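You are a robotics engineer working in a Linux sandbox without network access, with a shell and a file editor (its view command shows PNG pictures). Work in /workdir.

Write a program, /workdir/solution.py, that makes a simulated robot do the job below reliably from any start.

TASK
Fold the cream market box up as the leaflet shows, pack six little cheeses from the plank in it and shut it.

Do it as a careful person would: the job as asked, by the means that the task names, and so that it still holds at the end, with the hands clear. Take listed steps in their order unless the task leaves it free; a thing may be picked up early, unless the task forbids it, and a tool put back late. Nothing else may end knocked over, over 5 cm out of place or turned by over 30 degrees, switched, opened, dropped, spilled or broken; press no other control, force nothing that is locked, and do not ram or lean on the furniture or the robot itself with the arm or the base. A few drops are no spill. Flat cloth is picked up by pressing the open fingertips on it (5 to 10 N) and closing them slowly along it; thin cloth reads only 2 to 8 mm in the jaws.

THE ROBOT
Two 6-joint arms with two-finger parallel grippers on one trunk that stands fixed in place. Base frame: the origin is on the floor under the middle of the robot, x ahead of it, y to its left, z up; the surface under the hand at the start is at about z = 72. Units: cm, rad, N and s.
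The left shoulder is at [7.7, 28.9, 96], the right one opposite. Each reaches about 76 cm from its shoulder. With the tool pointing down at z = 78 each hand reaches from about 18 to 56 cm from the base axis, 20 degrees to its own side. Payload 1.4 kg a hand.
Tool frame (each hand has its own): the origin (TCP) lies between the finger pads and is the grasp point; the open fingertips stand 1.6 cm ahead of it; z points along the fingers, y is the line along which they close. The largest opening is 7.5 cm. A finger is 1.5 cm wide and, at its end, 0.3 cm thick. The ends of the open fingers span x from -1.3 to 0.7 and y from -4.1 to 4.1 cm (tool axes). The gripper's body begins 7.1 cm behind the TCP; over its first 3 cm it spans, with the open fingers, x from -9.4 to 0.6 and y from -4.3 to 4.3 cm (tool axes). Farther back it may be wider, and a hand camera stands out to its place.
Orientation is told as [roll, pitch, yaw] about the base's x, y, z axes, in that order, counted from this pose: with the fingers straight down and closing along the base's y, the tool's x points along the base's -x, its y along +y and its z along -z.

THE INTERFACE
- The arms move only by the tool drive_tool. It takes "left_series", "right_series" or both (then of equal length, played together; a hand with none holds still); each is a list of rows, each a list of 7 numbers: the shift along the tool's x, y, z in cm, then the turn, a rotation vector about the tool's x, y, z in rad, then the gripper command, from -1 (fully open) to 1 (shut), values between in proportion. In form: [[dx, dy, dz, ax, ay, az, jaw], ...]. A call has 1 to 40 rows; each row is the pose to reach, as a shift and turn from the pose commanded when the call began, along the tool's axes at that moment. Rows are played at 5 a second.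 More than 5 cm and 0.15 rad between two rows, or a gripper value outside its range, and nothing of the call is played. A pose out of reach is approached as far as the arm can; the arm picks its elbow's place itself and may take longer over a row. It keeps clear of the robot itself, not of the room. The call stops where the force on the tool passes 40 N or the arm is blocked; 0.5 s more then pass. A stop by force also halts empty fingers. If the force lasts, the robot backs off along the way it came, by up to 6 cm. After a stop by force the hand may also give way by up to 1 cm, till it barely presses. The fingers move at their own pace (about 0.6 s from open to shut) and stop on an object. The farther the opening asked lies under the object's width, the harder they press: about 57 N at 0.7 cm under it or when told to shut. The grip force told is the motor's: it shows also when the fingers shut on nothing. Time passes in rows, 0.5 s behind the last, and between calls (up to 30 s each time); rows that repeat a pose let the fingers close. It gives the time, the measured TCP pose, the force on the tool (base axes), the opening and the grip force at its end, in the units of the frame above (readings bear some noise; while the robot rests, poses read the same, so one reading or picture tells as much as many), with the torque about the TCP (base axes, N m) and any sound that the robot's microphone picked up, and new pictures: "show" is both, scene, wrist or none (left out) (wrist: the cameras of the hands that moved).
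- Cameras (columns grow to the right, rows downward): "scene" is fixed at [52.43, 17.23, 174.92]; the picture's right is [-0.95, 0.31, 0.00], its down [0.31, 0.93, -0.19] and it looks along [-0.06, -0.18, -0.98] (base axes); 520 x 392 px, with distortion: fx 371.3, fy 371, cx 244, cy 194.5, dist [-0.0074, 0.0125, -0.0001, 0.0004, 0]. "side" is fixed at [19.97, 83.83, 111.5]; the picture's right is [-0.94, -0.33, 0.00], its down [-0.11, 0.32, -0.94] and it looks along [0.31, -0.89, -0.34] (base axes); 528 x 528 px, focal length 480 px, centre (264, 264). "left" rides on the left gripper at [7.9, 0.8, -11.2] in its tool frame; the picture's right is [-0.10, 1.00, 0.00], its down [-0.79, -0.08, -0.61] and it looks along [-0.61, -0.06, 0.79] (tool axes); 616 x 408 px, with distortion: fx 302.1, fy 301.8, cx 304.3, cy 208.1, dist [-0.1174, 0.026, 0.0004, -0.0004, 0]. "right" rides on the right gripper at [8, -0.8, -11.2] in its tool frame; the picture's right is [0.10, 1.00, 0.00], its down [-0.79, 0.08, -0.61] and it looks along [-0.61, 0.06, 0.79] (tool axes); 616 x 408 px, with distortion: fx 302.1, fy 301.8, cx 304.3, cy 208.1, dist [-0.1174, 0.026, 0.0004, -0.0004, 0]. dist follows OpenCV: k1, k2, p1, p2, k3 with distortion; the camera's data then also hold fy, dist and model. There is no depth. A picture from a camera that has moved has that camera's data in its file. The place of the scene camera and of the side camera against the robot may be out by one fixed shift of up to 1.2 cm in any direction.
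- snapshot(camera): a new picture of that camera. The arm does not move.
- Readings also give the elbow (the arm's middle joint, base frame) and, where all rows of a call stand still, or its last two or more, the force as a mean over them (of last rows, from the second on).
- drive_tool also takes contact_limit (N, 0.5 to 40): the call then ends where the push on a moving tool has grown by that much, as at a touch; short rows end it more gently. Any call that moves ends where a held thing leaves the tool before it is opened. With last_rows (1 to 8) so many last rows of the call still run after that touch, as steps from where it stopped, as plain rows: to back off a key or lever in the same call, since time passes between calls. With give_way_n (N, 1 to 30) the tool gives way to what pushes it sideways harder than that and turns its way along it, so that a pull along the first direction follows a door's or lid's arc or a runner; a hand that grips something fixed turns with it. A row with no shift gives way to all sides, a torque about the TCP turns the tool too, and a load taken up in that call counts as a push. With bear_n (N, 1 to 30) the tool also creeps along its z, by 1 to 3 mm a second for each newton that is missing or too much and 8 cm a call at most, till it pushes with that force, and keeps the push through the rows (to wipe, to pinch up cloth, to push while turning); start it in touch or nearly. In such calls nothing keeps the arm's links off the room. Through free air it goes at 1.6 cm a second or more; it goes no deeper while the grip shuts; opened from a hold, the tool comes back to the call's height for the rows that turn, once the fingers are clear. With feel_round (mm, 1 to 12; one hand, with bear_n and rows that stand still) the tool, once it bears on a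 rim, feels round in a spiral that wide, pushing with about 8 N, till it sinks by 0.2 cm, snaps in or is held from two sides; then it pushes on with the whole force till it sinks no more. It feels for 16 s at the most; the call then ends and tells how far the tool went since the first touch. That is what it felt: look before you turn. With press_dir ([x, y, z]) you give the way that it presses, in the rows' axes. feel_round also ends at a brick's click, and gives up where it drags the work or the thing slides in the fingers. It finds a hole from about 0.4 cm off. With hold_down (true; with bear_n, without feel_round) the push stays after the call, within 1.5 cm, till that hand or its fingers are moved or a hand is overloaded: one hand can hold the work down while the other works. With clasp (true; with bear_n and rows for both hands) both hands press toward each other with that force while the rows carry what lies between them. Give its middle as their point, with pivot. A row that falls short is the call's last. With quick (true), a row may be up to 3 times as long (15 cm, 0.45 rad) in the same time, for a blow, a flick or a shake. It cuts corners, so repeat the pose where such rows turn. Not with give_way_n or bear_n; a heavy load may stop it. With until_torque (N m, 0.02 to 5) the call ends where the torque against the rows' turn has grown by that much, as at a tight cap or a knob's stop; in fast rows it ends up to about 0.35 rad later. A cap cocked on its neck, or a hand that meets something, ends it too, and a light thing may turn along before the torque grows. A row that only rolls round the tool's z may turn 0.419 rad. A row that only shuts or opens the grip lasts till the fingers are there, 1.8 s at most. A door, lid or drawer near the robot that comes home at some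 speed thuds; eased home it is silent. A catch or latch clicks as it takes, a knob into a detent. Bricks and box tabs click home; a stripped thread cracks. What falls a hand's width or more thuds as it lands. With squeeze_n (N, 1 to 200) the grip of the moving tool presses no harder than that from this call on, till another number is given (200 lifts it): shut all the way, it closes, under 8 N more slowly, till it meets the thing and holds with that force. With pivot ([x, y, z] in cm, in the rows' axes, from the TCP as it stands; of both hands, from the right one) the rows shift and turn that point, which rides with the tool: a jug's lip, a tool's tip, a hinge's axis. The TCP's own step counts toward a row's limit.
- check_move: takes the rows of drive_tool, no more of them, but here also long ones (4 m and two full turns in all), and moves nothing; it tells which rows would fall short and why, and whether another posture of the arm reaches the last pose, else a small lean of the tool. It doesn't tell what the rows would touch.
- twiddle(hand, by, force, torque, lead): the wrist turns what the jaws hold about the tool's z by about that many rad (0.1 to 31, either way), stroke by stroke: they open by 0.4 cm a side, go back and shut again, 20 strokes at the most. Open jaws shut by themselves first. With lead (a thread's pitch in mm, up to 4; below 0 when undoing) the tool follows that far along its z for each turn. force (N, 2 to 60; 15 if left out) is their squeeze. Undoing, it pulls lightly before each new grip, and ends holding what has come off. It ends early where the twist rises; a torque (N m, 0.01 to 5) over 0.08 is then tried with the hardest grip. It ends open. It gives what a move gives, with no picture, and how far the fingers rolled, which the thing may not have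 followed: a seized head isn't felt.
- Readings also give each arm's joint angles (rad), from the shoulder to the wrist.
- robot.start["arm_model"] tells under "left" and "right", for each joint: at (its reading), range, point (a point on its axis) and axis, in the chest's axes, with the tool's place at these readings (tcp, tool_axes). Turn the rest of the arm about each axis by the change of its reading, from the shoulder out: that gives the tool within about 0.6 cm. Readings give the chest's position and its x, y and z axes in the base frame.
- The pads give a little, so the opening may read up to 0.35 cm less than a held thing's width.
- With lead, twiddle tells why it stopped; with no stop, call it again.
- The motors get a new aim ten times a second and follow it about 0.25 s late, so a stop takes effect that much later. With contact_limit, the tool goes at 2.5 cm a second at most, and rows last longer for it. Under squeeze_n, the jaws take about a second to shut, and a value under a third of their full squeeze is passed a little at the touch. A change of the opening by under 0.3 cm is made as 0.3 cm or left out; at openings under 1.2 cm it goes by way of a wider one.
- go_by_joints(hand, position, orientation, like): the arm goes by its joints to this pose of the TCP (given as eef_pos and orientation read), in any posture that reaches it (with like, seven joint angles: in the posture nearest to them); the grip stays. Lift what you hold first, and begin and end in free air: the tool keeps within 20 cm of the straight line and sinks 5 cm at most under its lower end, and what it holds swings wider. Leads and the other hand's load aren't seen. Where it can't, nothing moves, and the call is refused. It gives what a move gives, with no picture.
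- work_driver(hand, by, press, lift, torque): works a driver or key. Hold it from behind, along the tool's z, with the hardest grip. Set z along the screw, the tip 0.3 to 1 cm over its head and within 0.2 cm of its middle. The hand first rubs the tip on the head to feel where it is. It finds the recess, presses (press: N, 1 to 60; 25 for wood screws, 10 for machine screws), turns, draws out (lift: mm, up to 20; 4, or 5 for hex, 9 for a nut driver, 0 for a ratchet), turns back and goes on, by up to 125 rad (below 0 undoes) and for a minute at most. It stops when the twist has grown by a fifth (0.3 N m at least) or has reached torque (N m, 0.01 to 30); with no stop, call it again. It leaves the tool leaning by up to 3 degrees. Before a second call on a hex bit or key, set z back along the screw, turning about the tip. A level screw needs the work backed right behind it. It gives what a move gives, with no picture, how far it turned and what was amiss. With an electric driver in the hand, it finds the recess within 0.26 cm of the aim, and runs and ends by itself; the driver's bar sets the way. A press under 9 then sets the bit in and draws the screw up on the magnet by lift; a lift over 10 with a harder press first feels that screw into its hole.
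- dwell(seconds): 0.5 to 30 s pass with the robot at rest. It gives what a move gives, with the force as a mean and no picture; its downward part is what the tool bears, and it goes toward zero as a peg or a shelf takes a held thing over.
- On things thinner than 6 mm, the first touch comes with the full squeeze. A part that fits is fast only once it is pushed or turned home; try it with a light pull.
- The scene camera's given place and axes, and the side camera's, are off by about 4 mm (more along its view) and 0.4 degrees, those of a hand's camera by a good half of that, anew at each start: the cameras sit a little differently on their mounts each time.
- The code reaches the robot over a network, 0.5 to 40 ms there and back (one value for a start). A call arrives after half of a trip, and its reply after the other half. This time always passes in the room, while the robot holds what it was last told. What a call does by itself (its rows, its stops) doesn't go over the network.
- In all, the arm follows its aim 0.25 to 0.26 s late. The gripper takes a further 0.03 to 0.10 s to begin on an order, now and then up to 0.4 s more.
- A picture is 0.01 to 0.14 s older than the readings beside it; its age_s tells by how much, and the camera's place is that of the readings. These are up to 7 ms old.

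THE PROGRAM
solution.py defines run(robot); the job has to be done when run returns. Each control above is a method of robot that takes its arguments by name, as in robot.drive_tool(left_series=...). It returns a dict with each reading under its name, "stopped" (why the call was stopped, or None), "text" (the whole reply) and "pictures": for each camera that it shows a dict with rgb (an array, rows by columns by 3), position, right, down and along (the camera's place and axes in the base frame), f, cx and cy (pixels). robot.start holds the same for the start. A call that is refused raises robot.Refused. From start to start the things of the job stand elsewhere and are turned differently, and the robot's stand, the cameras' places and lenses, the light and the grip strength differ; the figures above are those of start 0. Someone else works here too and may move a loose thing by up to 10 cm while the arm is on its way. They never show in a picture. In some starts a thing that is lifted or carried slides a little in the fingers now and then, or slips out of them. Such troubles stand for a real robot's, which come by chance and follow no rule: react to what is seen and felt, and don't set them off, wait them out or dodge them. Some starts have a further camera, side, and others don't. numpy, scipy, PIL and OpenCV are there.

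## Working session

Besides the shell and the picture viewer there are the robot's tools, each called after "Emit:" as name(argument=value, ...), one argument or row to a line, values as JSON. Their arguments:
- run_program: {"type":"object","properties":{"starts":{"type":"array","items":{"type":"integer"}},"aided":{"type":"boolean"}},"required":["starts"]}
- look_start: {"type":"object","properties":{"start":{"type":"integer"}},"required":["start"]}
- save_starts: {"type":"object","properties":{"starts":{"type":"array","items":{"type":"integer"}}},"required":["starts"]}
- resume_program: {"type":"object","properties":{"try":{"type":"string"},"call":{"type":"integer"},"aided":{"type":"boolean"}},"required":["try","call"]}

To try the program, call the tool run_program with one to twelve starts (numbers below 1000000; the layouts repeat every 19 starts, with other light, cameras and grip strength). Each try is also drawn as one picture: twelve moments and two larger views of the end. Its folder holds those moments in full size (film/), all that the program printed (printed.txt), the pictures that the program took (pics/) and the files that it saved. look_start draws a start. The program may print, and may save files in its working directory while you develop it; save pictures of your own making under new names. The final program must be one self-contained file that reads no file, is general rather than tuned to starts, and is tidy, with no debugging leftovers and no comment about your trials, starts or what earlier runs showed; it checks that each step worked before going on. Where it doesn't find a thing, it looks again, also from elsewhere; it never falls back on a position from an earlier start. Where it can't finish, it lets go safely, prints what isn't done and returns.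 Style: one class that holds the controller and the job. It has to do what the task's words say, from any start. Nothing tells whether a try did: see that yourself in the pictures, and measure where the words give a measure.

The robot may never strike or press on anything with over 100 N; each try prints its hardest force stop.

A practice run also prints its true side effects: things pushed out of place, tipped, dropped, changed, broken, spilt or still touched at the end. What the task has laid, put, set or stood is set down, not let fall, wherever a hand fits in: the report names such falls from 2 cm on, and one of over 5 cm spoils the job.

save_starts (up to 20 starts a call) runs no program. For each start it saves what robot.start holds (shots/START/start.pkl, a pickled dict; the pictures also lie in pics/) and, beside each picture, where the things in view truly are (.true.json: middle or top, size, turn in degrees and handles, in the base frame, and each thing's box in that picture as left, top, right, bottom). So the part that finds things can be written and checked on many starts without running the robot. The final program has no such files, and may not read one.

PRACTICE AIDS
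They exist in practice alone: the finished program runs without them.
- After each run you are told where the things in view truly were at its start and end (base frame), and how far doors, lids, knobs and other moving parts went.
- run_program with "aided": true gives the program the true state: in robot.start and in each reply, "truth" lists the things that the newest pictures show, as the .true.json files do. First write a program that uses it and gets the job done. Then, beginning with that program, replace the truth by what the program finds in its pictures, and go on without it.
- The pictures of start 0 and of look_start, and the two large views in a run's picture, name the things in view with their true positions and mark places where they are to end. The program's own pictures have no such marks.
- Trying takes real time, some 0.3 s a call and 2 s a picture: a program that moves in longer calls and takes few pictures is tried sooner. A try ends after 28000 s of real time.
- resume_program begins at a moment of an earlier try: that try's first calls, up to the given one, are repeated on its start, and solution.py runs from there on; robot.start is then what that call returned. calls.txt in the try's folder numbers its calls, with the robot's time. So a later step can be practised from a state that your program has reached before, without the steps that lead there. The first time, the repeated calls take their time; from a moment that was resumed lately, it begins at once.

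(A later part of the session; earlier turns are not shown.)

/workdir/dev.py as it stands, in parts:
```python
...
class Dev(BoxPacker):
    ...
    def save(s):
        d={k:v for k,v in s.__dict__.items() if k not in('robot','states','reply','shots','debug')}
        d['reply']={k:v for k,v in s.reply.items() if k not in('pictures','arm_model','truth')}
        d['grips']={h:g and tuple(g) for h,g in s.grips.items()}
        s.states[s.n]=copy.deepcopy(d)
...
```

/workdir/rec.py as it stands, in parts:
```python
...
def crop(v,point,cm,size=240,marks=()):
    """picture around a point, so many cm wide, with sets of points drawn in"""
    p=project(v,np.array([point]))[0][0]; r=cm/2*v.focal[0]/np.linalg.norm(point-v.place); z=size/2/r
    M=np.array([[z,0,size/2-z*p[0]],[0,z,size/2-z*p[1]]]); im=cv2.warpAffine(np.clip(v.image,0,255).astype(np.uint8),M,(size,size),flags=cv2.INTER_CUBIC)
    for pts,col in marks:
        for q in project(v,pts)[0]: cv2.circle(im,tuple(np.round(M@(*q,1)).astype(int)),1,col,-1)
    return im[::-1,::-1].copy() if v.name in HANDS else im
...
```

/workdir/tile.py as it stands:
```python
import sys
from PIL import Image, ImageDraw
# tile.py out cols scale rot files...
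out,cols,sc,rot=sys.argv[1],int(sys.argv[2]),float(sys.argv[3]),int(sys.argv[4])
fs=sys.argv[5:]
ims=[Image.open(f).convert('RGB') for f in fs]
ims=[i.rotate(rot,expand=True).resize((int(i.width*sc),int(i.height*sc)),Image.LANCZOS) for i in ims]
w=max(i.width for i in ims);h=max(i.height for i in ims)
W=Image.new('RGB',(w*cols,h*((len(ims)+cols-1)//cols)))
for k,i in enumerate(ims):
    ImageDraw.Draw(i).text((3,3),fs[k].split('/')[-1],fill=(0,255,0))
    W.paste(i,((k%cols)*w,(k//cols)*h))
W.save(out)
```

View /workdir/tmp/ends084.png

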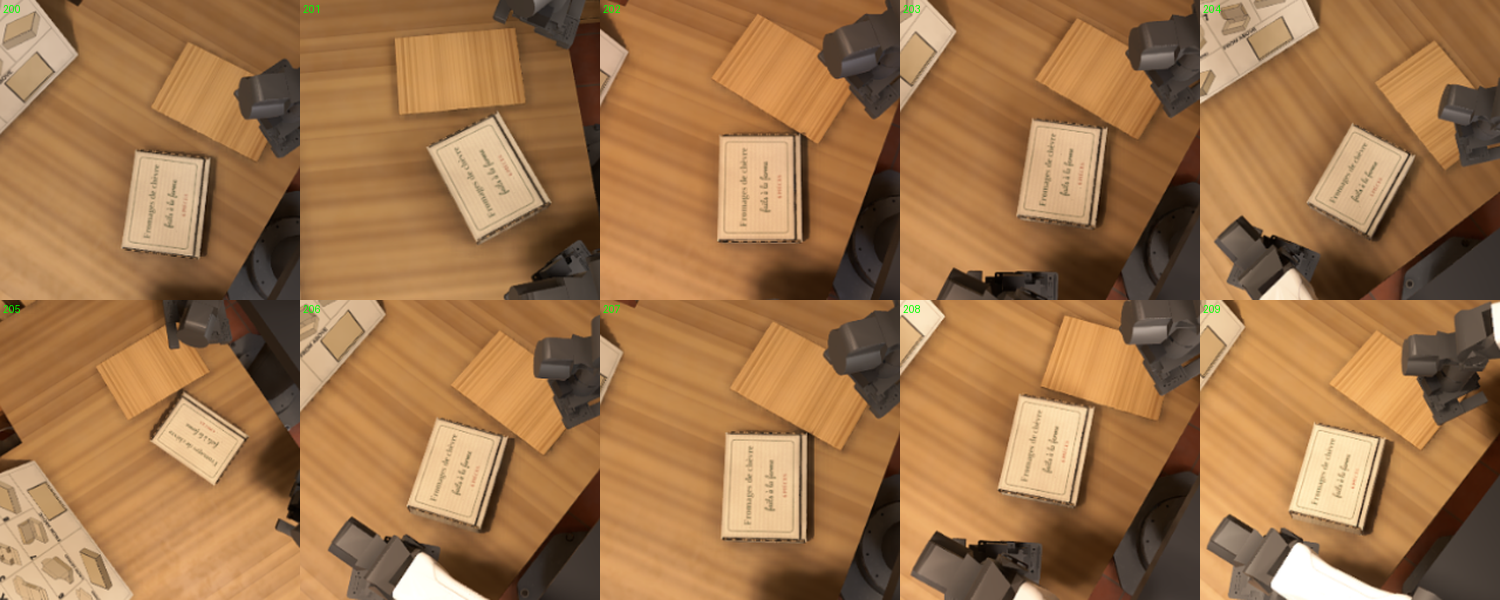

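```bash
cd /workdir && python3 - <<'P'
import glob,os
from PIL import Image, ImageDraw
rows=[]
for s,lo,hi in ((204,245,300),(205,245,305),(208,236,300)):
    fs=[f for f in sorted(glob.glob(f'runs/084_start{s}/pics/*_scene.png')) if lo<=int(os.path.basename(f)[:3])<=hi]
    print(s,[os.path.basename(f)[:3] for f in fs]); rows.append((s,fs))
n=max(len(f) for _,f in rows)
n=min(n,9)
W=Image.new('RGB',(5*320,6*250))
for r,(s,fs) in enumerate(rows):
    for k,f in enumerate(fs[:10]):
        im=Image.open(f).convert('RGB'); w,h=im.size
        c=im.crop((int(w*.15),int(h*.1),int(w*.85),int(h*.82))).resize((320,250),Image.LANCZOS)
        ImageDraw.Draw(c).text((3,3),f'{s} {os.path.basename(f)[:3]}',fill=(0,255,0)); W.paste(c,((k%5)*320,(2*r+k//5)*250))
W.save('tmp/ev084.png')
P
grep -n "def " solution.py | sed -n 1,140p
```

```text
204 ['251', '254', '266', '270', '277', '287', '292']
205 ['251', '254', '266', '270', '280', '285', '294', '304']
208 ['236', '239', '251', '254', '266', '270', '272', '282', '292', '297']
38:def mirrored(outline):
42:def whole(half):
116:def spin(vector):
126:def unspin(matrix):
130:def rx(angle):
134:def ry(angle):
138:def rz(angle):
142:def lean(azimuth, tilt, roll=0.0):
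147:def sweep(start, end, step=10.0):
153:def grid(reach, step, heights=(0.0,)):
159:def side_grip(hand, tilt, u=0.0):
164:def front_grip(height):
168:def shifted(way, shift):
172:def raised(way, height, width=None):
176:def tipped(way, pivot, turn):
181:def panel_frames(angles):
195:def on_lid(slope, wall, reach, v):
201:def lid_push(slope, wall, reach, tilt=45, down=0.0, drag=0.0, v=0.0):
206:def backstop(u, z, pitch=30, v=0.0, force=0.0):
211:def panel_map():
219:def at_pixels(image, pixels):
224:def panel_at(spots, cells=panel_map()):
228:def rim_points():
245:def carries(name, other):
254:def camera_pose(picture):
259:def project(view, points):
270:def find_edges(view, pixels, normals, bright, reach, count=5):
290:def settle(marks, firmness, moved, change, blur):
306:def slope_field(view, blur, red):
313:def match(view, field, points, outward, shifts):
320:def cheese_rim(foot, tilt=0.0, azimuth=0.0):
326:def dark_apex(image, pixel):
347:    def __init__(self, robot):
373:    def arm_model(start, hand):
383:    def forward(self, hand, joints):
395:    def inverse(self, hand, place, turn, joints):
409:    def joint_errors(self, hand, joints):
416:    def displaced(self, hand, place, turn, joints, change):
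421:    def joints(self, hand):
424:    def reading(self, hand):
428:    def pose(self, hand):
433:    def to_world(self, point):
436:    def to_box(self, point):
439:    def where(self, hand, tip=TIP):
446:    def resync(self, hand):
450:    def fixed(self, point, turn, width=None):
454:    def plan(self, hand, ways, step, swing):
477:    def series(self, hand, rows):
482:    def move(self, left=None, right=None, step=3.0, swing=0.11, **options):
497:    def check_arrival(self, hands):
508:    def anchor(self):
518:    def act(self, hand, ways, **options):
521:    def posture(self, hand, way):
527:    def swing_to(self, hand, way):
534:    def travel(self, **ways):
537:    def here(self, hand):
541:    def call(self, control, **arguments):
548:    def wait(self, seconds):
551:    def park(self, *hands):
556:    def doubt(self, shift, turn):
560:    def expect(self, angles, doubt):
568:    def correct(self, change):
578:    def belief(self):
581:    def believe(self, belief):
584:    def eye(self, hand):
589:    def view(self, name):
592:    def prepare(self, name, picture):
610:    def aim(self, view, jitter=np.zeros(6)):
624:    def solids(self, hand, fingers_only):
638:    def world_frames(self):
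641:    def box_depth(self, eye, points):
652:    def edges(self, view):
676:    def measure(self, view, spread, column):
698:    def fit(self, views, tries=12):
721:    def share(self, panel="floor"):
726:    def search(self, view, reach):
743:    def reconsider(self, views, start, guesses, panel="floor"):
754:    def look(self, *hands, check=()):
761:    def update(self, views, check=()):
779:    def refold(self, name, angle):
785:    def sight_fingertips(self, views):
803:    def cheeses(self, view):
805:        def peaks(middle, shifts, least):
817:    def sight_cheese(self, foot, stances):
832:    def on_panel(self, grip, angles=None, width=None, back=0.0):
839:    def folded(self, hand, angle, rise=0.0):
844:    def approach(self, **hovers):
855:    def pinch(self, hand, grip, way, squeeze=50):
863:    def check_grip(self, hand):
867:    def take(self, hand, grip, squeeze=50):
869:        def way(height):
877:    def hold(self, hand, grip, squeeze=50):
885:    def release(self, hand, width=3.2, rise=7.0):
893:    def carry(self, hand, x, y, yaw, way=None):
904:    def follow(self, hand, held):
911:    def verify(self, name, low, high):
916:    def require(self, name, low, high):
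922:    def lift_blank(self):
934:        def pinning(z, force=(0, 0, 0)):
937:        def edge(v, z, force=(0, 0, 0)):
940:        def arc(angle, turn, push, radius=24.2):
944:        def lifted(angle, fold=27):
965:    def scoop_side(self, hand):
969:        def way(u, v, z):
979:    def raise_side(self, hand, pose):
997:    def fold_ear(self, hand, end, first, pose):
1003:        def way(angle, wall=72, width=None, back=0.0):
1006:        def start(height):
1031:    def pitch(self, hinge, top, drift):
1035:        def swing(angles):
1046:    def raise_front(self):
1058:    def roll_front(self):
1060:        def way(u, z, width, tilt=0.0, outer=0.3, force=(0, 0, 0)):
1063:        def behind(u, z, force=0.0):
1066:        def edge(angle, gap=0.0, lift=0.0):
1071:        def over(angle):
1078:        def inward(angle):
1103:    def lock_tabs(self):
1105:        def way(z, width, down=0.0, u=-6.8):
1108:        def press(z, down=0.0, v=6.5):
1132:    def raise_back(self):
1143:    def bring(self, pose, height):
1155:    def fold_lid_part(self, grip, first, final, pose, onward):
1159:        def way(angle, wall, width=None, back=0.0):
1162:        def start(back, height=0.0):
1187:    def pack(self):
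1189:        def gap(foot, slot):
1211:    def seek_cheeses(self):
1220:    def take_cheese(self, loose):
1222:        def room(azimuth):
1226:        def way(height, width=OPEN):
1247:    def has_cheese(self):
1250:    def put_cheese(self, slot):
1254:        def way(spot, z, width=None):
1265:    def nudge(self, foot, slot):
1267:        def way(spot, gap, z):
1277:    def slope(self):
1280:    def raise_lid(self):
1282:        def under(slope, wall, v=9.2, tilt=68):
1285:        def beside(v, height=0.0):
```

View /workdir/tmp/ev084.png

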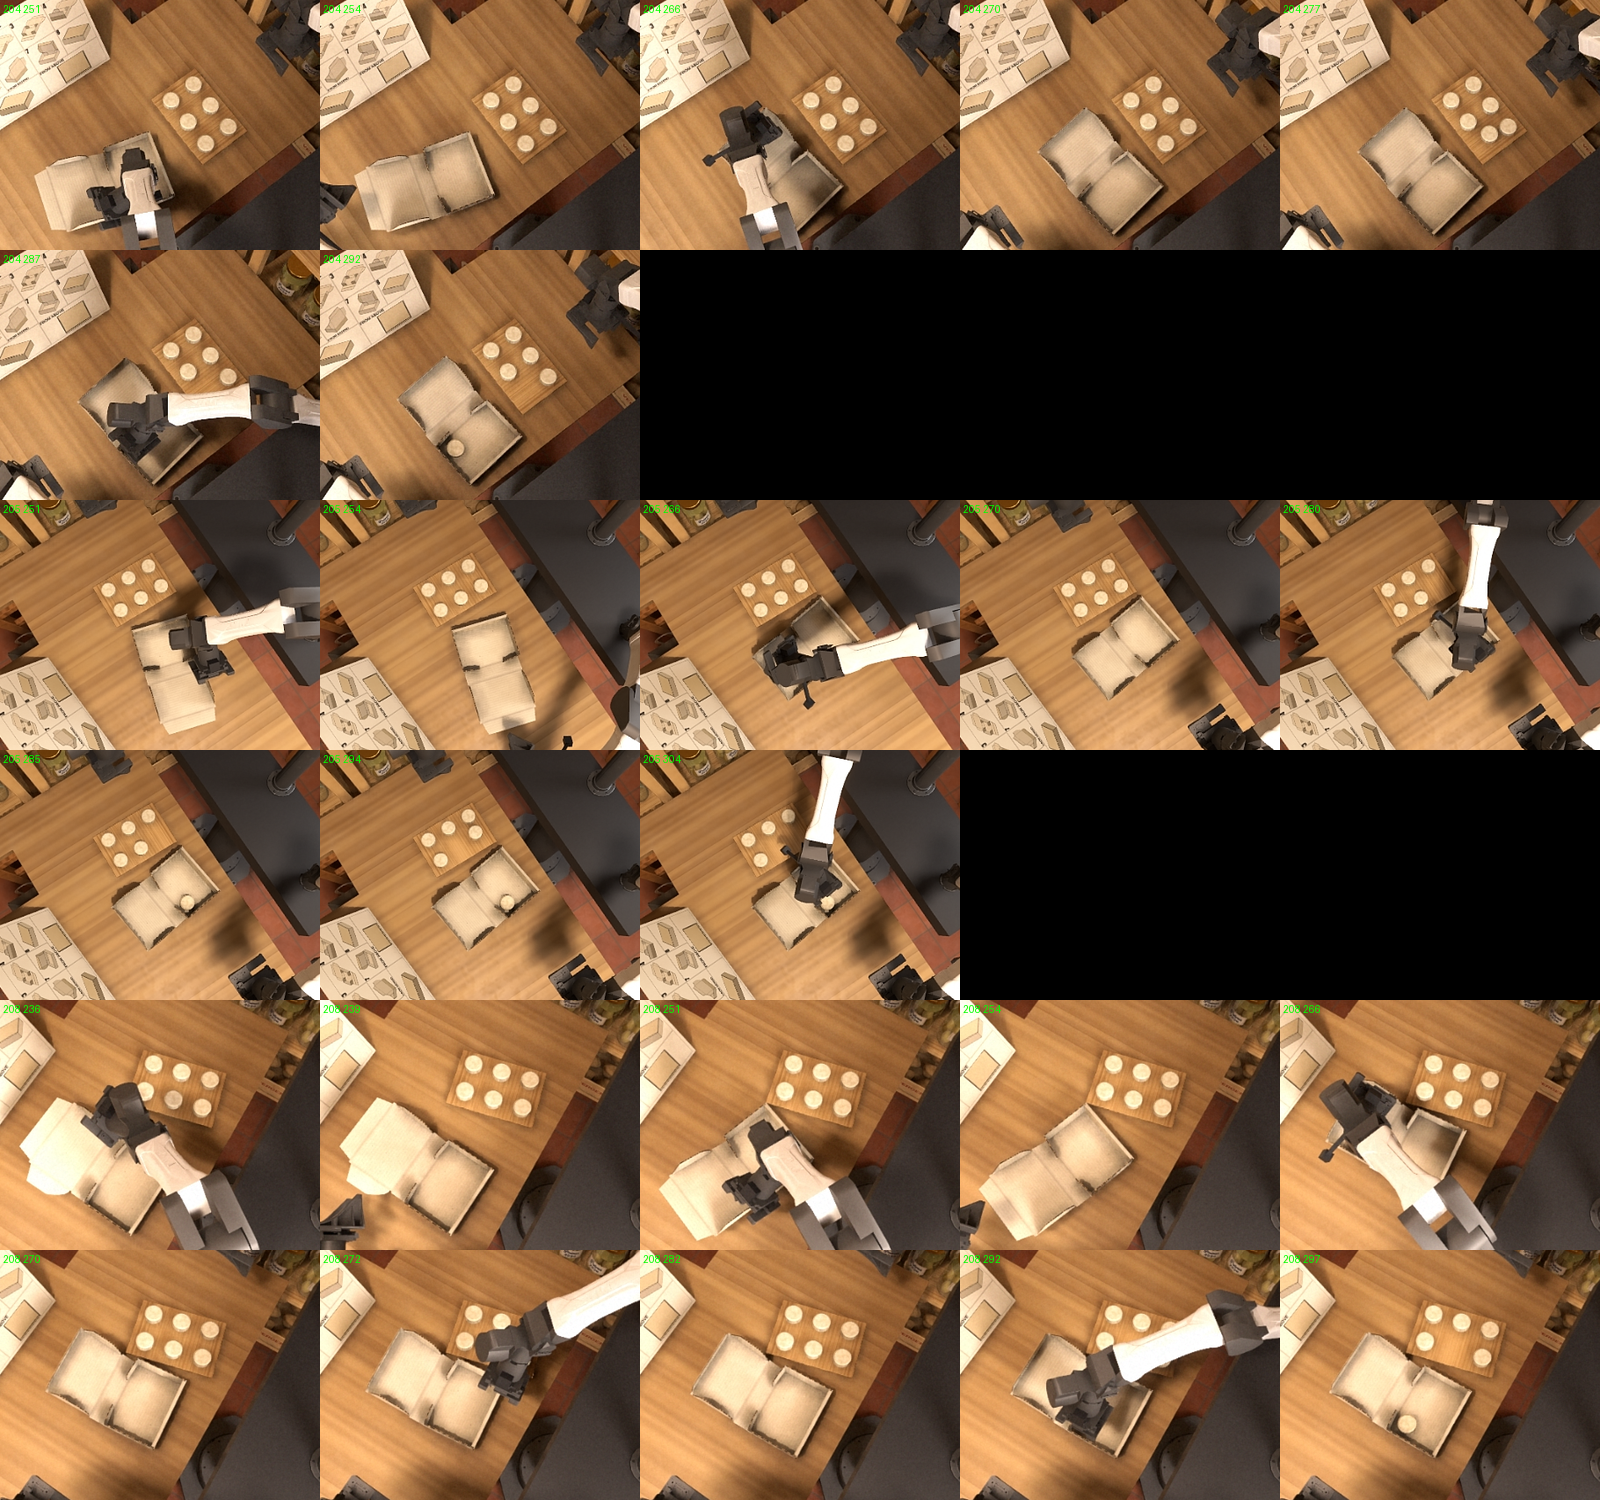

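```bash
cd /workdir && python3 tile.py tmp/ev208.png 3 1.0 0 runs/084_start208/pics/{297,312,319}_scene.png && sed -n 1,125p solution.py
```

```text
"""Folds the market box from its flat blank, packs six cheeses and shuts it.

Lengths are in cm and angles in degrees, joint angles in rad. The box frame has
its origin on the table under the middle of the floor, u toward the lid, v to
the left and z up. Panels are described where they lie in the flat blank.
"""
from collections import namedtuple
from contextlib import suppress
from copy import deepcopy
from functools import partial
from itertools import product
from types import SimpleNamespace

import cv2
import numpy as np
from scipy.spatial.transform import Rotation

HANDS = ("left", "right")
SIGN = {"left": 1, "right": -1}
OTHER = {"left": "right", "right": "left"}
TABLE = 72.0
CARD = 0.3
OPEN = 7.5
TIP = (0.0, 0.0, 1.6)
DOWN = np.diag([-1.0, 1.0, -1.0])
JOINTS = [0, 1, 3, 4, 5, 6]
STIFFNESS = np.array([80.0, 80.0, 80.0, 12.0, 12.0, 10.0])
FLEX = np.radians([0.0, 0.0, 0.0, 1.1, 1.0, 1.0])

# A place for a hand: its point `tip` (tool axes) at `point`, pushing with `force`.
Way = namedtuple("Way", "point turn width tip force", defaults=(None, TIP, (0, 0, 0)))
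Panel = namedtuple("Panel", "parent pivot axis outline")
# Fingers flat on both faces of a panel, as in the flat blank: their tips at `spot`, so deep above the card,
# pointing toward `heading`, with the camera to the left (`side` 1) or right (-1) of that.
Grip = namedtuple("Grip", "panel spot heading side depth", defaults=(0.0,))


def mirrored(outline):
    return [(u, -v) for u, v in outline]


def whole(half):
    return half + mirrored(half)[::-1]


SIDE = [(-6.8, 9.65), (6.8, 9.65), (6.8, 14.52), (-6.8, 14.52)]
FRONT_EAR = [(-6.8, 9.95), (-12.75, 9.95), (-12.75, 13.25), (-10.8, 14.3), (-6.8, 14.3)]
BACK_EAR = [(6.8, 9.95), (12.6, 9.95), (12.6, 13.25), (10.7, 14.3), (6.8, 14.3)]
WING = [(12.7, 9.2), (24.65, 9.2), (23.25, 13.25), (17.2, 13.25), (14.9, 11.98), (13.37, 10.58)]
INNER = [(-17.45, 3.7), (-17.75, 3.8), (-17.75, 6.8), (-17.45, 6.9), (-17.45, 9.1), (-12.75, 9.35)]
PANELS = {
    "floor": Panel(None, None, None, whole([(-7.15, 9.65), (7.15, 9.65)])),
    "left side": Panel("floor", (0, 9.65), (1, 0, 0), SIDE),
    "right side": Panel("floor", (0, -9.65), (-1, 0, 0), mirrored(SIDE)),
    "left front ear": Panel("left side", (-6.8, 0), (0, 1, 0), FRONT_EAR),
    "right front ear": Panel("right side", (-6.8, 0), (0, 1, 0), mirrored(FRONT_EAR)),
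    "left back ear": Panel("left side", (6.8, 0), (0, -1, 0), BACK_EAR),
    "right back ear": Panel("right side", (6.8, 0), (0, -1, 0), mirrored(BACK_EAR)),
    "front wall": Panel("floor", (-7.15, 0), (0, 1, 0), whole([(-12.05, 9.65), (-7.15, 9.65)])),
    "wall top": Panel("front wall", (-12.05, 0), (0, 1, 0), whole([(-12.75, 9.35), (-12.05, 9.35)])),
    "inner wall": Panel("wall top", (-12.75, 0), (0, 1, 0), whole(INNER)),
    "back wall": Panel("floor", (7.15, 0), (0, -1, 0), whole([(7.15, 9.65), (12.1, 9.65)])),
    "lid": Panel("back wall", (12.1, 0), (0, -1, 0), whole([(12.1, 9.2), (25.35, 9.2)])),
    "left lid wing": Panel("lid", (0, 9.2), (1, 0, 0), WING),
    "right lid wing": Panel("lid", (0, -9.2), (-1, 0, 0), mirrored(WING)),
    "lid flap": Panel("lid", (25.35, 0), (0, -1, 0), whole([(25.35, 8.65), (29.5, 7.45)])),
}

FOLDS = list(PANELS)[1:]

# The front wall with its tabs locked; the shapes that it takes if let go before that, and those of an open lid.
LOCKED = {"front wall": 89.5, "wall top": 86, "inner wall": 93.5,
          "left side": 89, "right side": 89, "left front ear": 89.5, "right front ear": 89.5}
LOOSE_WALLS = [dict(zip(LOCKED, angles)) for angles in ((51, 53, 63, 84, 84, 83, 83), (89, 72, 104, 89, 89, 89, 89))]
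LOOSE_LIDS = [{"back wall": 50, "lid": 50}, {"back wall": 45, "lid": 10}]

# The unknowns: the box's place and turn, its folds, the arms' joint offsets and the cameras' mounts.
CAMERAS = (*HANDS, "scene")
OFFSETS = {"left": slice(17, 23), "right": slice(23, 29)}
MOUNTS = {"left": slice(29, 35), "right": slice(35, 41), "scene": slice(41, 47)}
FIRST_DOUBT = np.r_[20, 20, 1, [0.01] * 14, [0.008, 0.02, 0.03, 0.04, 0.04, 0.04] * 2,
                    [0.2, 0.2, 0.3, 0.005, 0.005, 0.005] * 2, 0.7, 0.7, 0.9, 0.007, 0.007, 0.007]
DRIFT = np.r_[0.3, 0.3, 0.017, [0.026] * 14, [0.0005] * 12, np.zeros(18)]
BELIEF = ("origin", "yaw", "angles", "offsets", "mounts", "spread", "support")
UNKNOWNS = len(FIRST_DOUBT)
SAMPLE_WORTH = 0.25
JITTER = {True: np.repeat([0.08, 0.003], 3), False: np.repeat([0.03, 0.0003], 3)}

# Rough shapes of the hand in tool axes, to tell what it hides.
CUBE = np.array(list(product((-1.0, 1.0), repeat=3)))
BALL = np.array([point / np.linalg.norm(point) for point in np.array(list(product((-1, 0, 1), repeat=3))) if point.any()])
FINGER = [(x, y, z) for z, low, thick in ((1.7, -1.3, 0.4), (-5.0, -6.8, 2.9), (-7.0, -8.0, 2.9))
          for x in (low, 0.8) for y in (-0.1, thick)]
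PALM = ((-4.3, 0, -8.4), (5.2, 5.0, 1.6))
STALK = (((8.5, 0, -11.7), (1.6, 2.0, 1.6)), ((0, 0, -14), (1, 1, 1)))

# The cheeses: how they may stand (height of the foot, tilt, its azimuth), and their places in the box.
RING = np.array([(np.cos(angle), np.sin(angle), 0) for angle in np.radians(np.arange(0, 360, 7.5))])
PLANK = TABLE + 1.0
STANCES = [(PLANK, 0, 0), (TABLE, 0, 0)] + [(TABLE + 0.7, 20, azimuth) for azimuth in range(0, 360, 45)]
SLOTS = [np.array([u, v, CARD]) for u in (3.3, -2.5) for v in (5.7, 0, -5.7)]
PACKING, ASIDE = (34.5, 9, 5), (33, 13.5, 0)
CHEESE_TIP, CARRY = (-0.3, 0, 1.6), 7.5

# Poses from which the hands' cameras see the flat blank: fingertips, then azimuth, tilt and roll.
VIEWS = {"left": [((32, 18, 95), 0, 0, 0), ((32, 0, 90), -20, 25, 50), ((54, 10, 91), -90, 35, 70),
                  ((52, 15, 85), 60, 25, -100), ((37, 29, 92), 0, 40, -100)],
         "right": [((36, -5, 93), 0, 3, 55), ((33, -5, 88), 10, 25, 90), ((46, 7, 85), -10, 30, 80),
                   ((44, 21, 86), 70, 35, -40), ((32, 5, 91), 90, 42, -20)]}

PARKS = {"left": (36, 42, 94), "right": (36, -36, 94)}
LOOKOUTS = {"left": ((34, 37, 91), 0, 10, -60), "right": ((32, -14, 91), 0, 10, 65)}
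CHEESE_VIEWS = [((36, -10, 90), 60, 25, 70), ((42, -24, 90), 20, 25, 20), ((30, -26, 92), 0, 10, -20)]


def spin(vector):
    """Matrix of a rotation vector in rad."""
    angle = np.sqrt(np.dot(vector, vector))
    if angle < 1e-12:
        return np.eye(3)
    x, y, z = np.asarray(vector) / angle
    cross = np.array([[0, -z, y], [z, 0, -x], [-y, x, 0]])
    return np.eye(3) + np.sin(angle) * cross + (1 - np.cos(angle)) * cross @ cross
```

View /workdir/tmp/ev208.png

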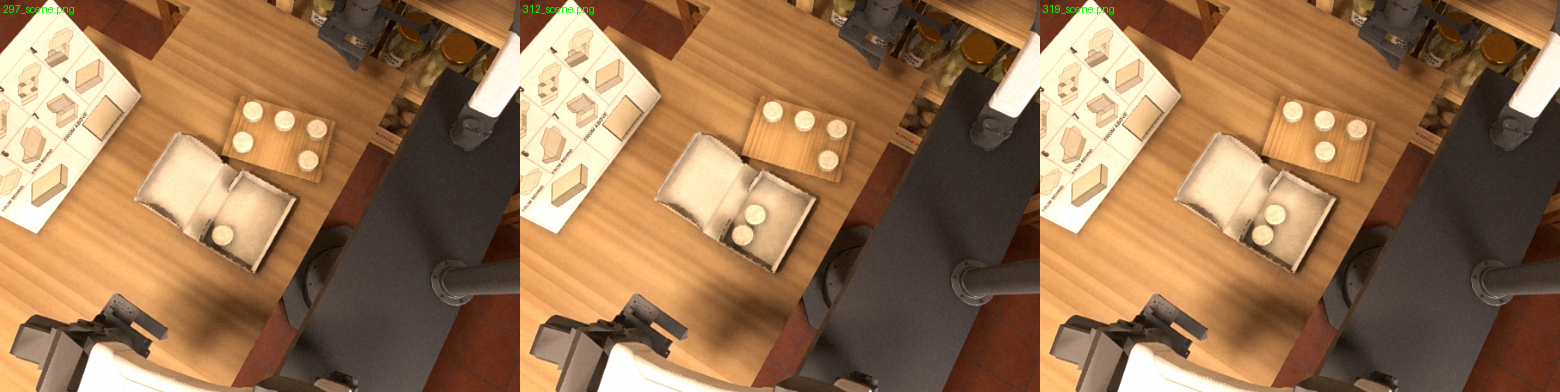

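```bash
cd /workdir && sed -n 1180,1418p solution.py; grep -n "#" solution.py | sed -n 1,200p | cut -c1-170 | grep -i "start\|trial\|run \|earlier\|debug\|tried" ; grep -c "print(" solution.py; grep -n "^class \|^import\|^from" solution.py
```

```text
        self.grips["left"] = None
        self.move([way(92, 24, 5.5)] * 3 + [way(92, 24, 5.5, 5)], step=1.5)
        self.doubt(0.8, 3)
        self.verify(name, 0.5 * final, 110)

    # --------------------------------------------------------------- cheeses

    def pack(self):
        """Sets cheeses into the free slots, and nudges aside any in the way, till six are seen in the box."""
        def gap(foot, slot):
            return np.linalg.norm(self.to_box(foot) - slot)

        self.park("left")
        for _ in range(16):
            self.move(right=[self.fixed((34, -32, 90), DOWN, OPEN)])
            packed, loose = self.cheeses(self.look()[0])
            if len(packed) == len(SLOTS):
                return
            if len(packed + loose) < len(SLOTS) or any(np.abs(self.to_box(foot)[:2]).max() < 14 for foot in loose):
                self.station = ASIDE
            if self.bring(self.station, 3.2):
                continue
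            homes = [min(SLOTS, key=partial(gap, foot)) for foot in packed]
            free = next(slot for slot in SLOTS if all(slot is not home for home in homes))
            strays = [(foot, home) for foot, home in zip(packed, homes) if home[0] == free[0] and gap(foot, free) < 4.6]
            if strays:
                self.nudge(*strays[0])
            elif self.take_cheese(loose or self.seek_cheeses()):
                self.put_cheese(free)
        raise Failed("not all cheeses are in the box")

    def seek_cheeses(self):
        """Looks for loose cheeses with the right hand's camera, from one place after another."""
        for point, *turn in CHEESE_VIEWS:
            self.travel(right=self.fixed(point, lean(*turn), OPEN))
            _, loose = self.cheeses(self.view("right"))
            if loose:
                return loose
        raise Failed("no further cheese is seen")

    def take_cheese(self, loose):
        """Looks twice at the nearest cheese on the way down, grips it gently and lifts it. Tells whether it is held."""
        def room(azimuth):
            tips = foot + np.outer((-4.1, 4.1), rz(azimuth)[:, 1])
            return min([4.0] + [np.linalg.norm(tips - other, axis=1).min() for other in others])

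        def way(height, width=OPEN):
            return Way(self.to_box(foot) + (0, 0, height), lean(azimuth, 26, azimuth), width, CHEESE_TIP)

        foot, *others = sorted(loose, key=lambda foot: np.linalg.norm(foot - self.origin))
        bearing = np.degrees(np.arctan2(foot[1] + 30, foot[0] - 6))
        azimuth, stances = max(bearing + np.array([35, 20, 50, 5, 65, -15]), key=room) - self.yaw, STANCES
        for height in (8, 5.5):
            self.move(right=[way(height)])
            (foot, stance), before = self.sight_cheese(foot, stances), foot
            if foot is None or height < 8 and np.linalg.norm(foot - before) > 1.0:
                self.move(right=[raised(self.here("right"), 4)])
                return False
            stances = [stance]
        self.move(right=[way(3.5), way(0.3)], step=1.5)
        self.move(right=[way(0.3, 0)], squeeze_n=5)
        if self.has_cheese():
            self.move(right=[way(3, 0), way(CARRY + TABLE - foot[2], 0)], step=1.5)
        else:
            self.move(right=[way(0.3)] * 3 + [way(8)], step=1.5)
        return self.has_cheese()

    def has_cheese(self):
        return 4.4 < self.reply["right_grip_width"] < 5.5 and self.widths["right"] == 0

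    def put_cheese(self, slot):
        """Carries a cheese in over the right side, lowers it clear of its neighbours and slides it home."""
        above, (low, away) = slot * (1.15, 1, 0) - (0, 0.45, 0), (1.3, 10) if slot[0] < 0 else (0.9, 0)

        def way(spot, z, width=None):
            return Way((*spot[:2], z), ry(away) @ lean(90, 26, 90), width, CHEESE_TIP)

        if self.where("right")[1] < -15:
            self.move(right=[way((above[0], -16), CARRY)])
        if self.has_cheese():
            self.approach(right=partial(way, above, CARRY))
        if self.has_cheese():
            self.move(right=[way(above, CARRY), way(above, 6), way(above, low + 1.6), way(slot, low)], step=0.9)
            self.move(right=[way(slot, low, 5.7)] * 3 + [way(slot * (1.15, 1, 0), 4.5), way(above, 9)], step=1)

    def nudge(self, foot, slot):
        """Pushes a cheese along its row into a slot, with the fingers a little apart."""
        def way(spot, gap, z):
            return Way((spot[0], spot[1] - gap * toward, z), lean(90, 20, 90), 3.0, CHEESE_TIP)

        start = self.to_box(foot)
        toward = np.sign(slot[1] - start[1])
        self.move(right=[way((start[0], -16), 0, 9), way(start, 4, 8)])
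        self.move(right=[way(start, 4, 1.2), way(slot, 3.2, 1.2), way(slot, 4, 2), way(slot, 4, 9)], step=0.7)

    # -------------------------------------------------------------- shutting

    def slope(self):
        return self.angles["back wall"] + self.angles["lid"]

    def raise_lid(self):
        """The left hand lifts the lid and swings it over the box, which the right one keeps from sliding."""
        def under(slope, wall, v=9.2, tilt=68):
            return Way(on_lid(slope, wall, 11, v), rx(-tilt) @ DOWN, 0, (0.7, -1.5, -1.8))

        def beside(v, height=0.0):
            return raised(under(self.slope() - 6, self.angles["back wall"], v), height)

        def ahead(*stages):
            return [stage for stage in stages if stage[0] > min(self.slope(), 110)]

        self.hold("right", front_grip(3.2))
        self.carry("right", 40, 11.5, 30, self.folded("right", 95))
        self.approach(left=partial(beside, 16, 5))
        self.shapes, stages = LOOSE_LIDS, ahead((40, 38), (55, 50), (72, 64, 8.5, 75))
        self.move([beside(15), beside(9.2)] + [under(*stage) for stage in stages], step=1.2)
        if stages:
            self.expect({"back wall": 64, "lid": 8}, 5)
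        self.release("right", 3, 4)
        self.look()
        self.move(right=[backstop(-9, 8), backstop(-9, 3), backstop(-7.3, 3)], step=1.5)
        stages = ahead((85, 72, 10.5, 72, 0, 0, 2), (100, 82, 10, 65, 0, 1.5), (115, 88, 9, 55, 0.5, 2))
        self.move([lid_push(*stage) for stage in stages], step=1)
        self.expect({"back wall": 88, "lid": 25}, 5)
        self.doubt(1.5, 6)
        self.look()
        self.move([lid_push(130, 90, 8, 50, 1.5, 2), lid_push(148, 90, 7, 45, 1.5, 1)], step=1)
        self.move(right=[backstop(-8.3, 3.5), backstop(-8.8, 7)], step=1)
        self.expect({"back wall": 89, "lid": 58}, 4)
        self.doubt(0.7, 3)

    def shut(self):
        """The right hand tucks the flap in behind the front wall, as the left one presses the lid home."""
        def tuck(fold, force, gap=0.0):
            u, _, z = on_lid(154, 90, 13.25, 0) + ry(-154 - fold) @ (4.15, 0, 0)
            return backstop(u - gap, z - 1.0, 22, force=force)

        if self.slope() < 125:
            self.raise_lid()
        else:
            self.approach(left=partial(lid_push, 130, 90, 8), right=partial(backstop, -11, 9, v=-4))
        self.verify("lid", 40, 100)
        flap = min(75, self.angles["lid flap"])
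        self.move([lid_push(155, 90, 7.5, 48, 1.5, 1)], step=0.6)
        self.move(right=[tuck(flap, 0, 0.7), tuck(75, 0.3), tuck(88, 1), tuck(100, 1.5), tuck(107, 1.8)], step=0.6)
        self.move([lid_push(163, 90, 7.5, 48, 5, 1), lid_push(170, 90, 7.5, 48, 8, 1)], step=0.6)
        self.move(right=[backstop(-8.5, 6.3), backstop(-9, 9, v=-12)], step=1)
        self.move([lid_push(180, 90, 8, 45, 7, 1)], step=0.6)
        self.wait(12)
        self.move([lid_push(180, 90, 8), lid_push(165, 90, 8), lid_push(140, 90, 10)], step=0.6)
        self.expect({"back wall": 88, "lid": 92, "lid flap": 88}, 4)
        self.doubt(0.5, 2)
        packed, _ = self.cheeses(self.survey("lid", "back wall")[0])
        if len(packed) > 1:
            self.expect(LOOSE_LIDS[0], 6)
        self.require("lid", 84, 100)

    # ------------------------------------------------------------------- job

    def calibrate(self):
        """Finds the blank, and learns the arms' errors by looking at it from many sides."""
        self.park(*HANDS)
        view = self.view("scene")
        self.search(view, 18)
        self.update([view])
        if self.share() < 0.7:
            raise Failed("the blank is not seen")
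        for hand in HANDS:
            views = []
            for point, *turn in VIEWS[hand]:
                self.travel(**{hand: self.fixed(point, lean(*turn))})
                views.append(self.look(hand)[1])
            self.sight_fingertips(views)
            self.park(hand)

    def survey(self, *check):
        """Looks at the box with both hands clear of it."""
        self.travel(**{hand: self.fixed(point, lean(*turn), OPEN) for hand, (point, *turn) in LOOKOUTS.items()})
        return self.look(*HANDS, check=check)

    def let_go(self):
        """Opens both hands, draws them back and raises them from the shoulders."""
        for hand in HANDS:
            way, self.grips[hand] = self.here(hand), None
            way = way._replace(width=min(OPEN, self.reply[hand + "_grip_width"] + 2.5))
            with suppress(Failed):
                self.act(hand, [way] * 3 + [shifted(way, -4 * way.turn[:, 2])], step=1.5)
            place, turn = self.pose(hand)
            _, _, points, axes = self.forward(hand, self.joints(hand))
            lift = spin(axes[1] * max(0, TABLE + 19 - place[2]) / np.cross(axes[1], place - points[1])[2])
            with suppress(Failed):
                self.act(hand, [self.fixed(points[1] + lift @ (place + turn @ TIP - points[1]), lift @ turn)], step=1.5)

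    def steps(self):
        wings = [Grip("right lid wing", (19.5, -11.6), 65, 1), Grip("left lid wing", (19.5, 11.6), -62, -1)]
        flap = Grip("lid flap", (27.7, -5.0), -142, -1)
        return {
            "find the blank": self.calibrate,
            "lift the blank": self.lift_blank,
            "raise the left side": partial(self.raise_side, "left", (42, 19, 3)),
            "raise the right side": partial(self.raise_side, "right", (38, 12, 23)),
            "fold the left back ear": partial(self.fold_ear, "left", 1, 0, (41, 14, 18)),
            "fold the left front ear": partial(self.fold_ear, "left", -1, 25, (46, 14, 22)),
            "fold the right front ear": partial(self.fold_ear, "right", -1, 15, (44, 14, -8)),
            "fold the right back ear": partial(self.fold_ear, "right", 1, 0, (39, 13, -8)),
            "raise the front wall": self.raise_front,
            "roll the front wall in": self.roll_front,
            "raise the back wall": self.raise_back,
            "fold the right wing": partial(self.fold_lid_part, wings[0], 25, 154, (37, 24.5, -20), [(37, 17, 0)]),
            "fold the left wing": partial(self.fold_lid_part, wings[1], 25, 154, (37, 17, 0), [(42, 11, 73)]),
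            "fold the flap": partial(self.fold_lid_part, flap, 12, 125, (42, 11, 73), [(37, 11, 40), PACKING]),
            "pack the cheeses": self.pack,
            "shut the lid": self.shut}

    def attempt(self, title, step):
        """Does a step, and after a failure lets go, looks at what there is and does it again."""
        for again in range(4):
            try:
                if again:
                    self.survey()
                step()
                return True
            except Failed as failure:
                print(f"Failed to {title}: {failure}.")
                self.let_go()
                self.doubt(1.5, 5)
        return False

    def run(self):
        steps = self.steps()
        for index, (title, step) in enumerate(steps.items()):
            if not self.attempt(title, step):
                print("Not done:", ", ".join(list(steps)[index:]))
                return
        print("The box is folded, packed and shut.")


def run(robot):
    BoxPacker(robot).run()
3
7:from collections import namedtuple
8:from contextlib import suppress
9:from copy import deepcopy
10:from functools import partial
11:from itertools import product
12:from types import SimpleNamespace
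14:import cv2
15:import numpy as np
16:from scipy.spatial.transform import Rotation
342:class Failed(Exception):
346:class BoxPacker:
```

```bash
cd /workdir && cmp solution.py runs/084_start209/solution.py && echo "identical to the tested file" && grep -c "open(\|pickle\|imwrite\|truth" solution.py
```

```text
identical to the tested file
0
```

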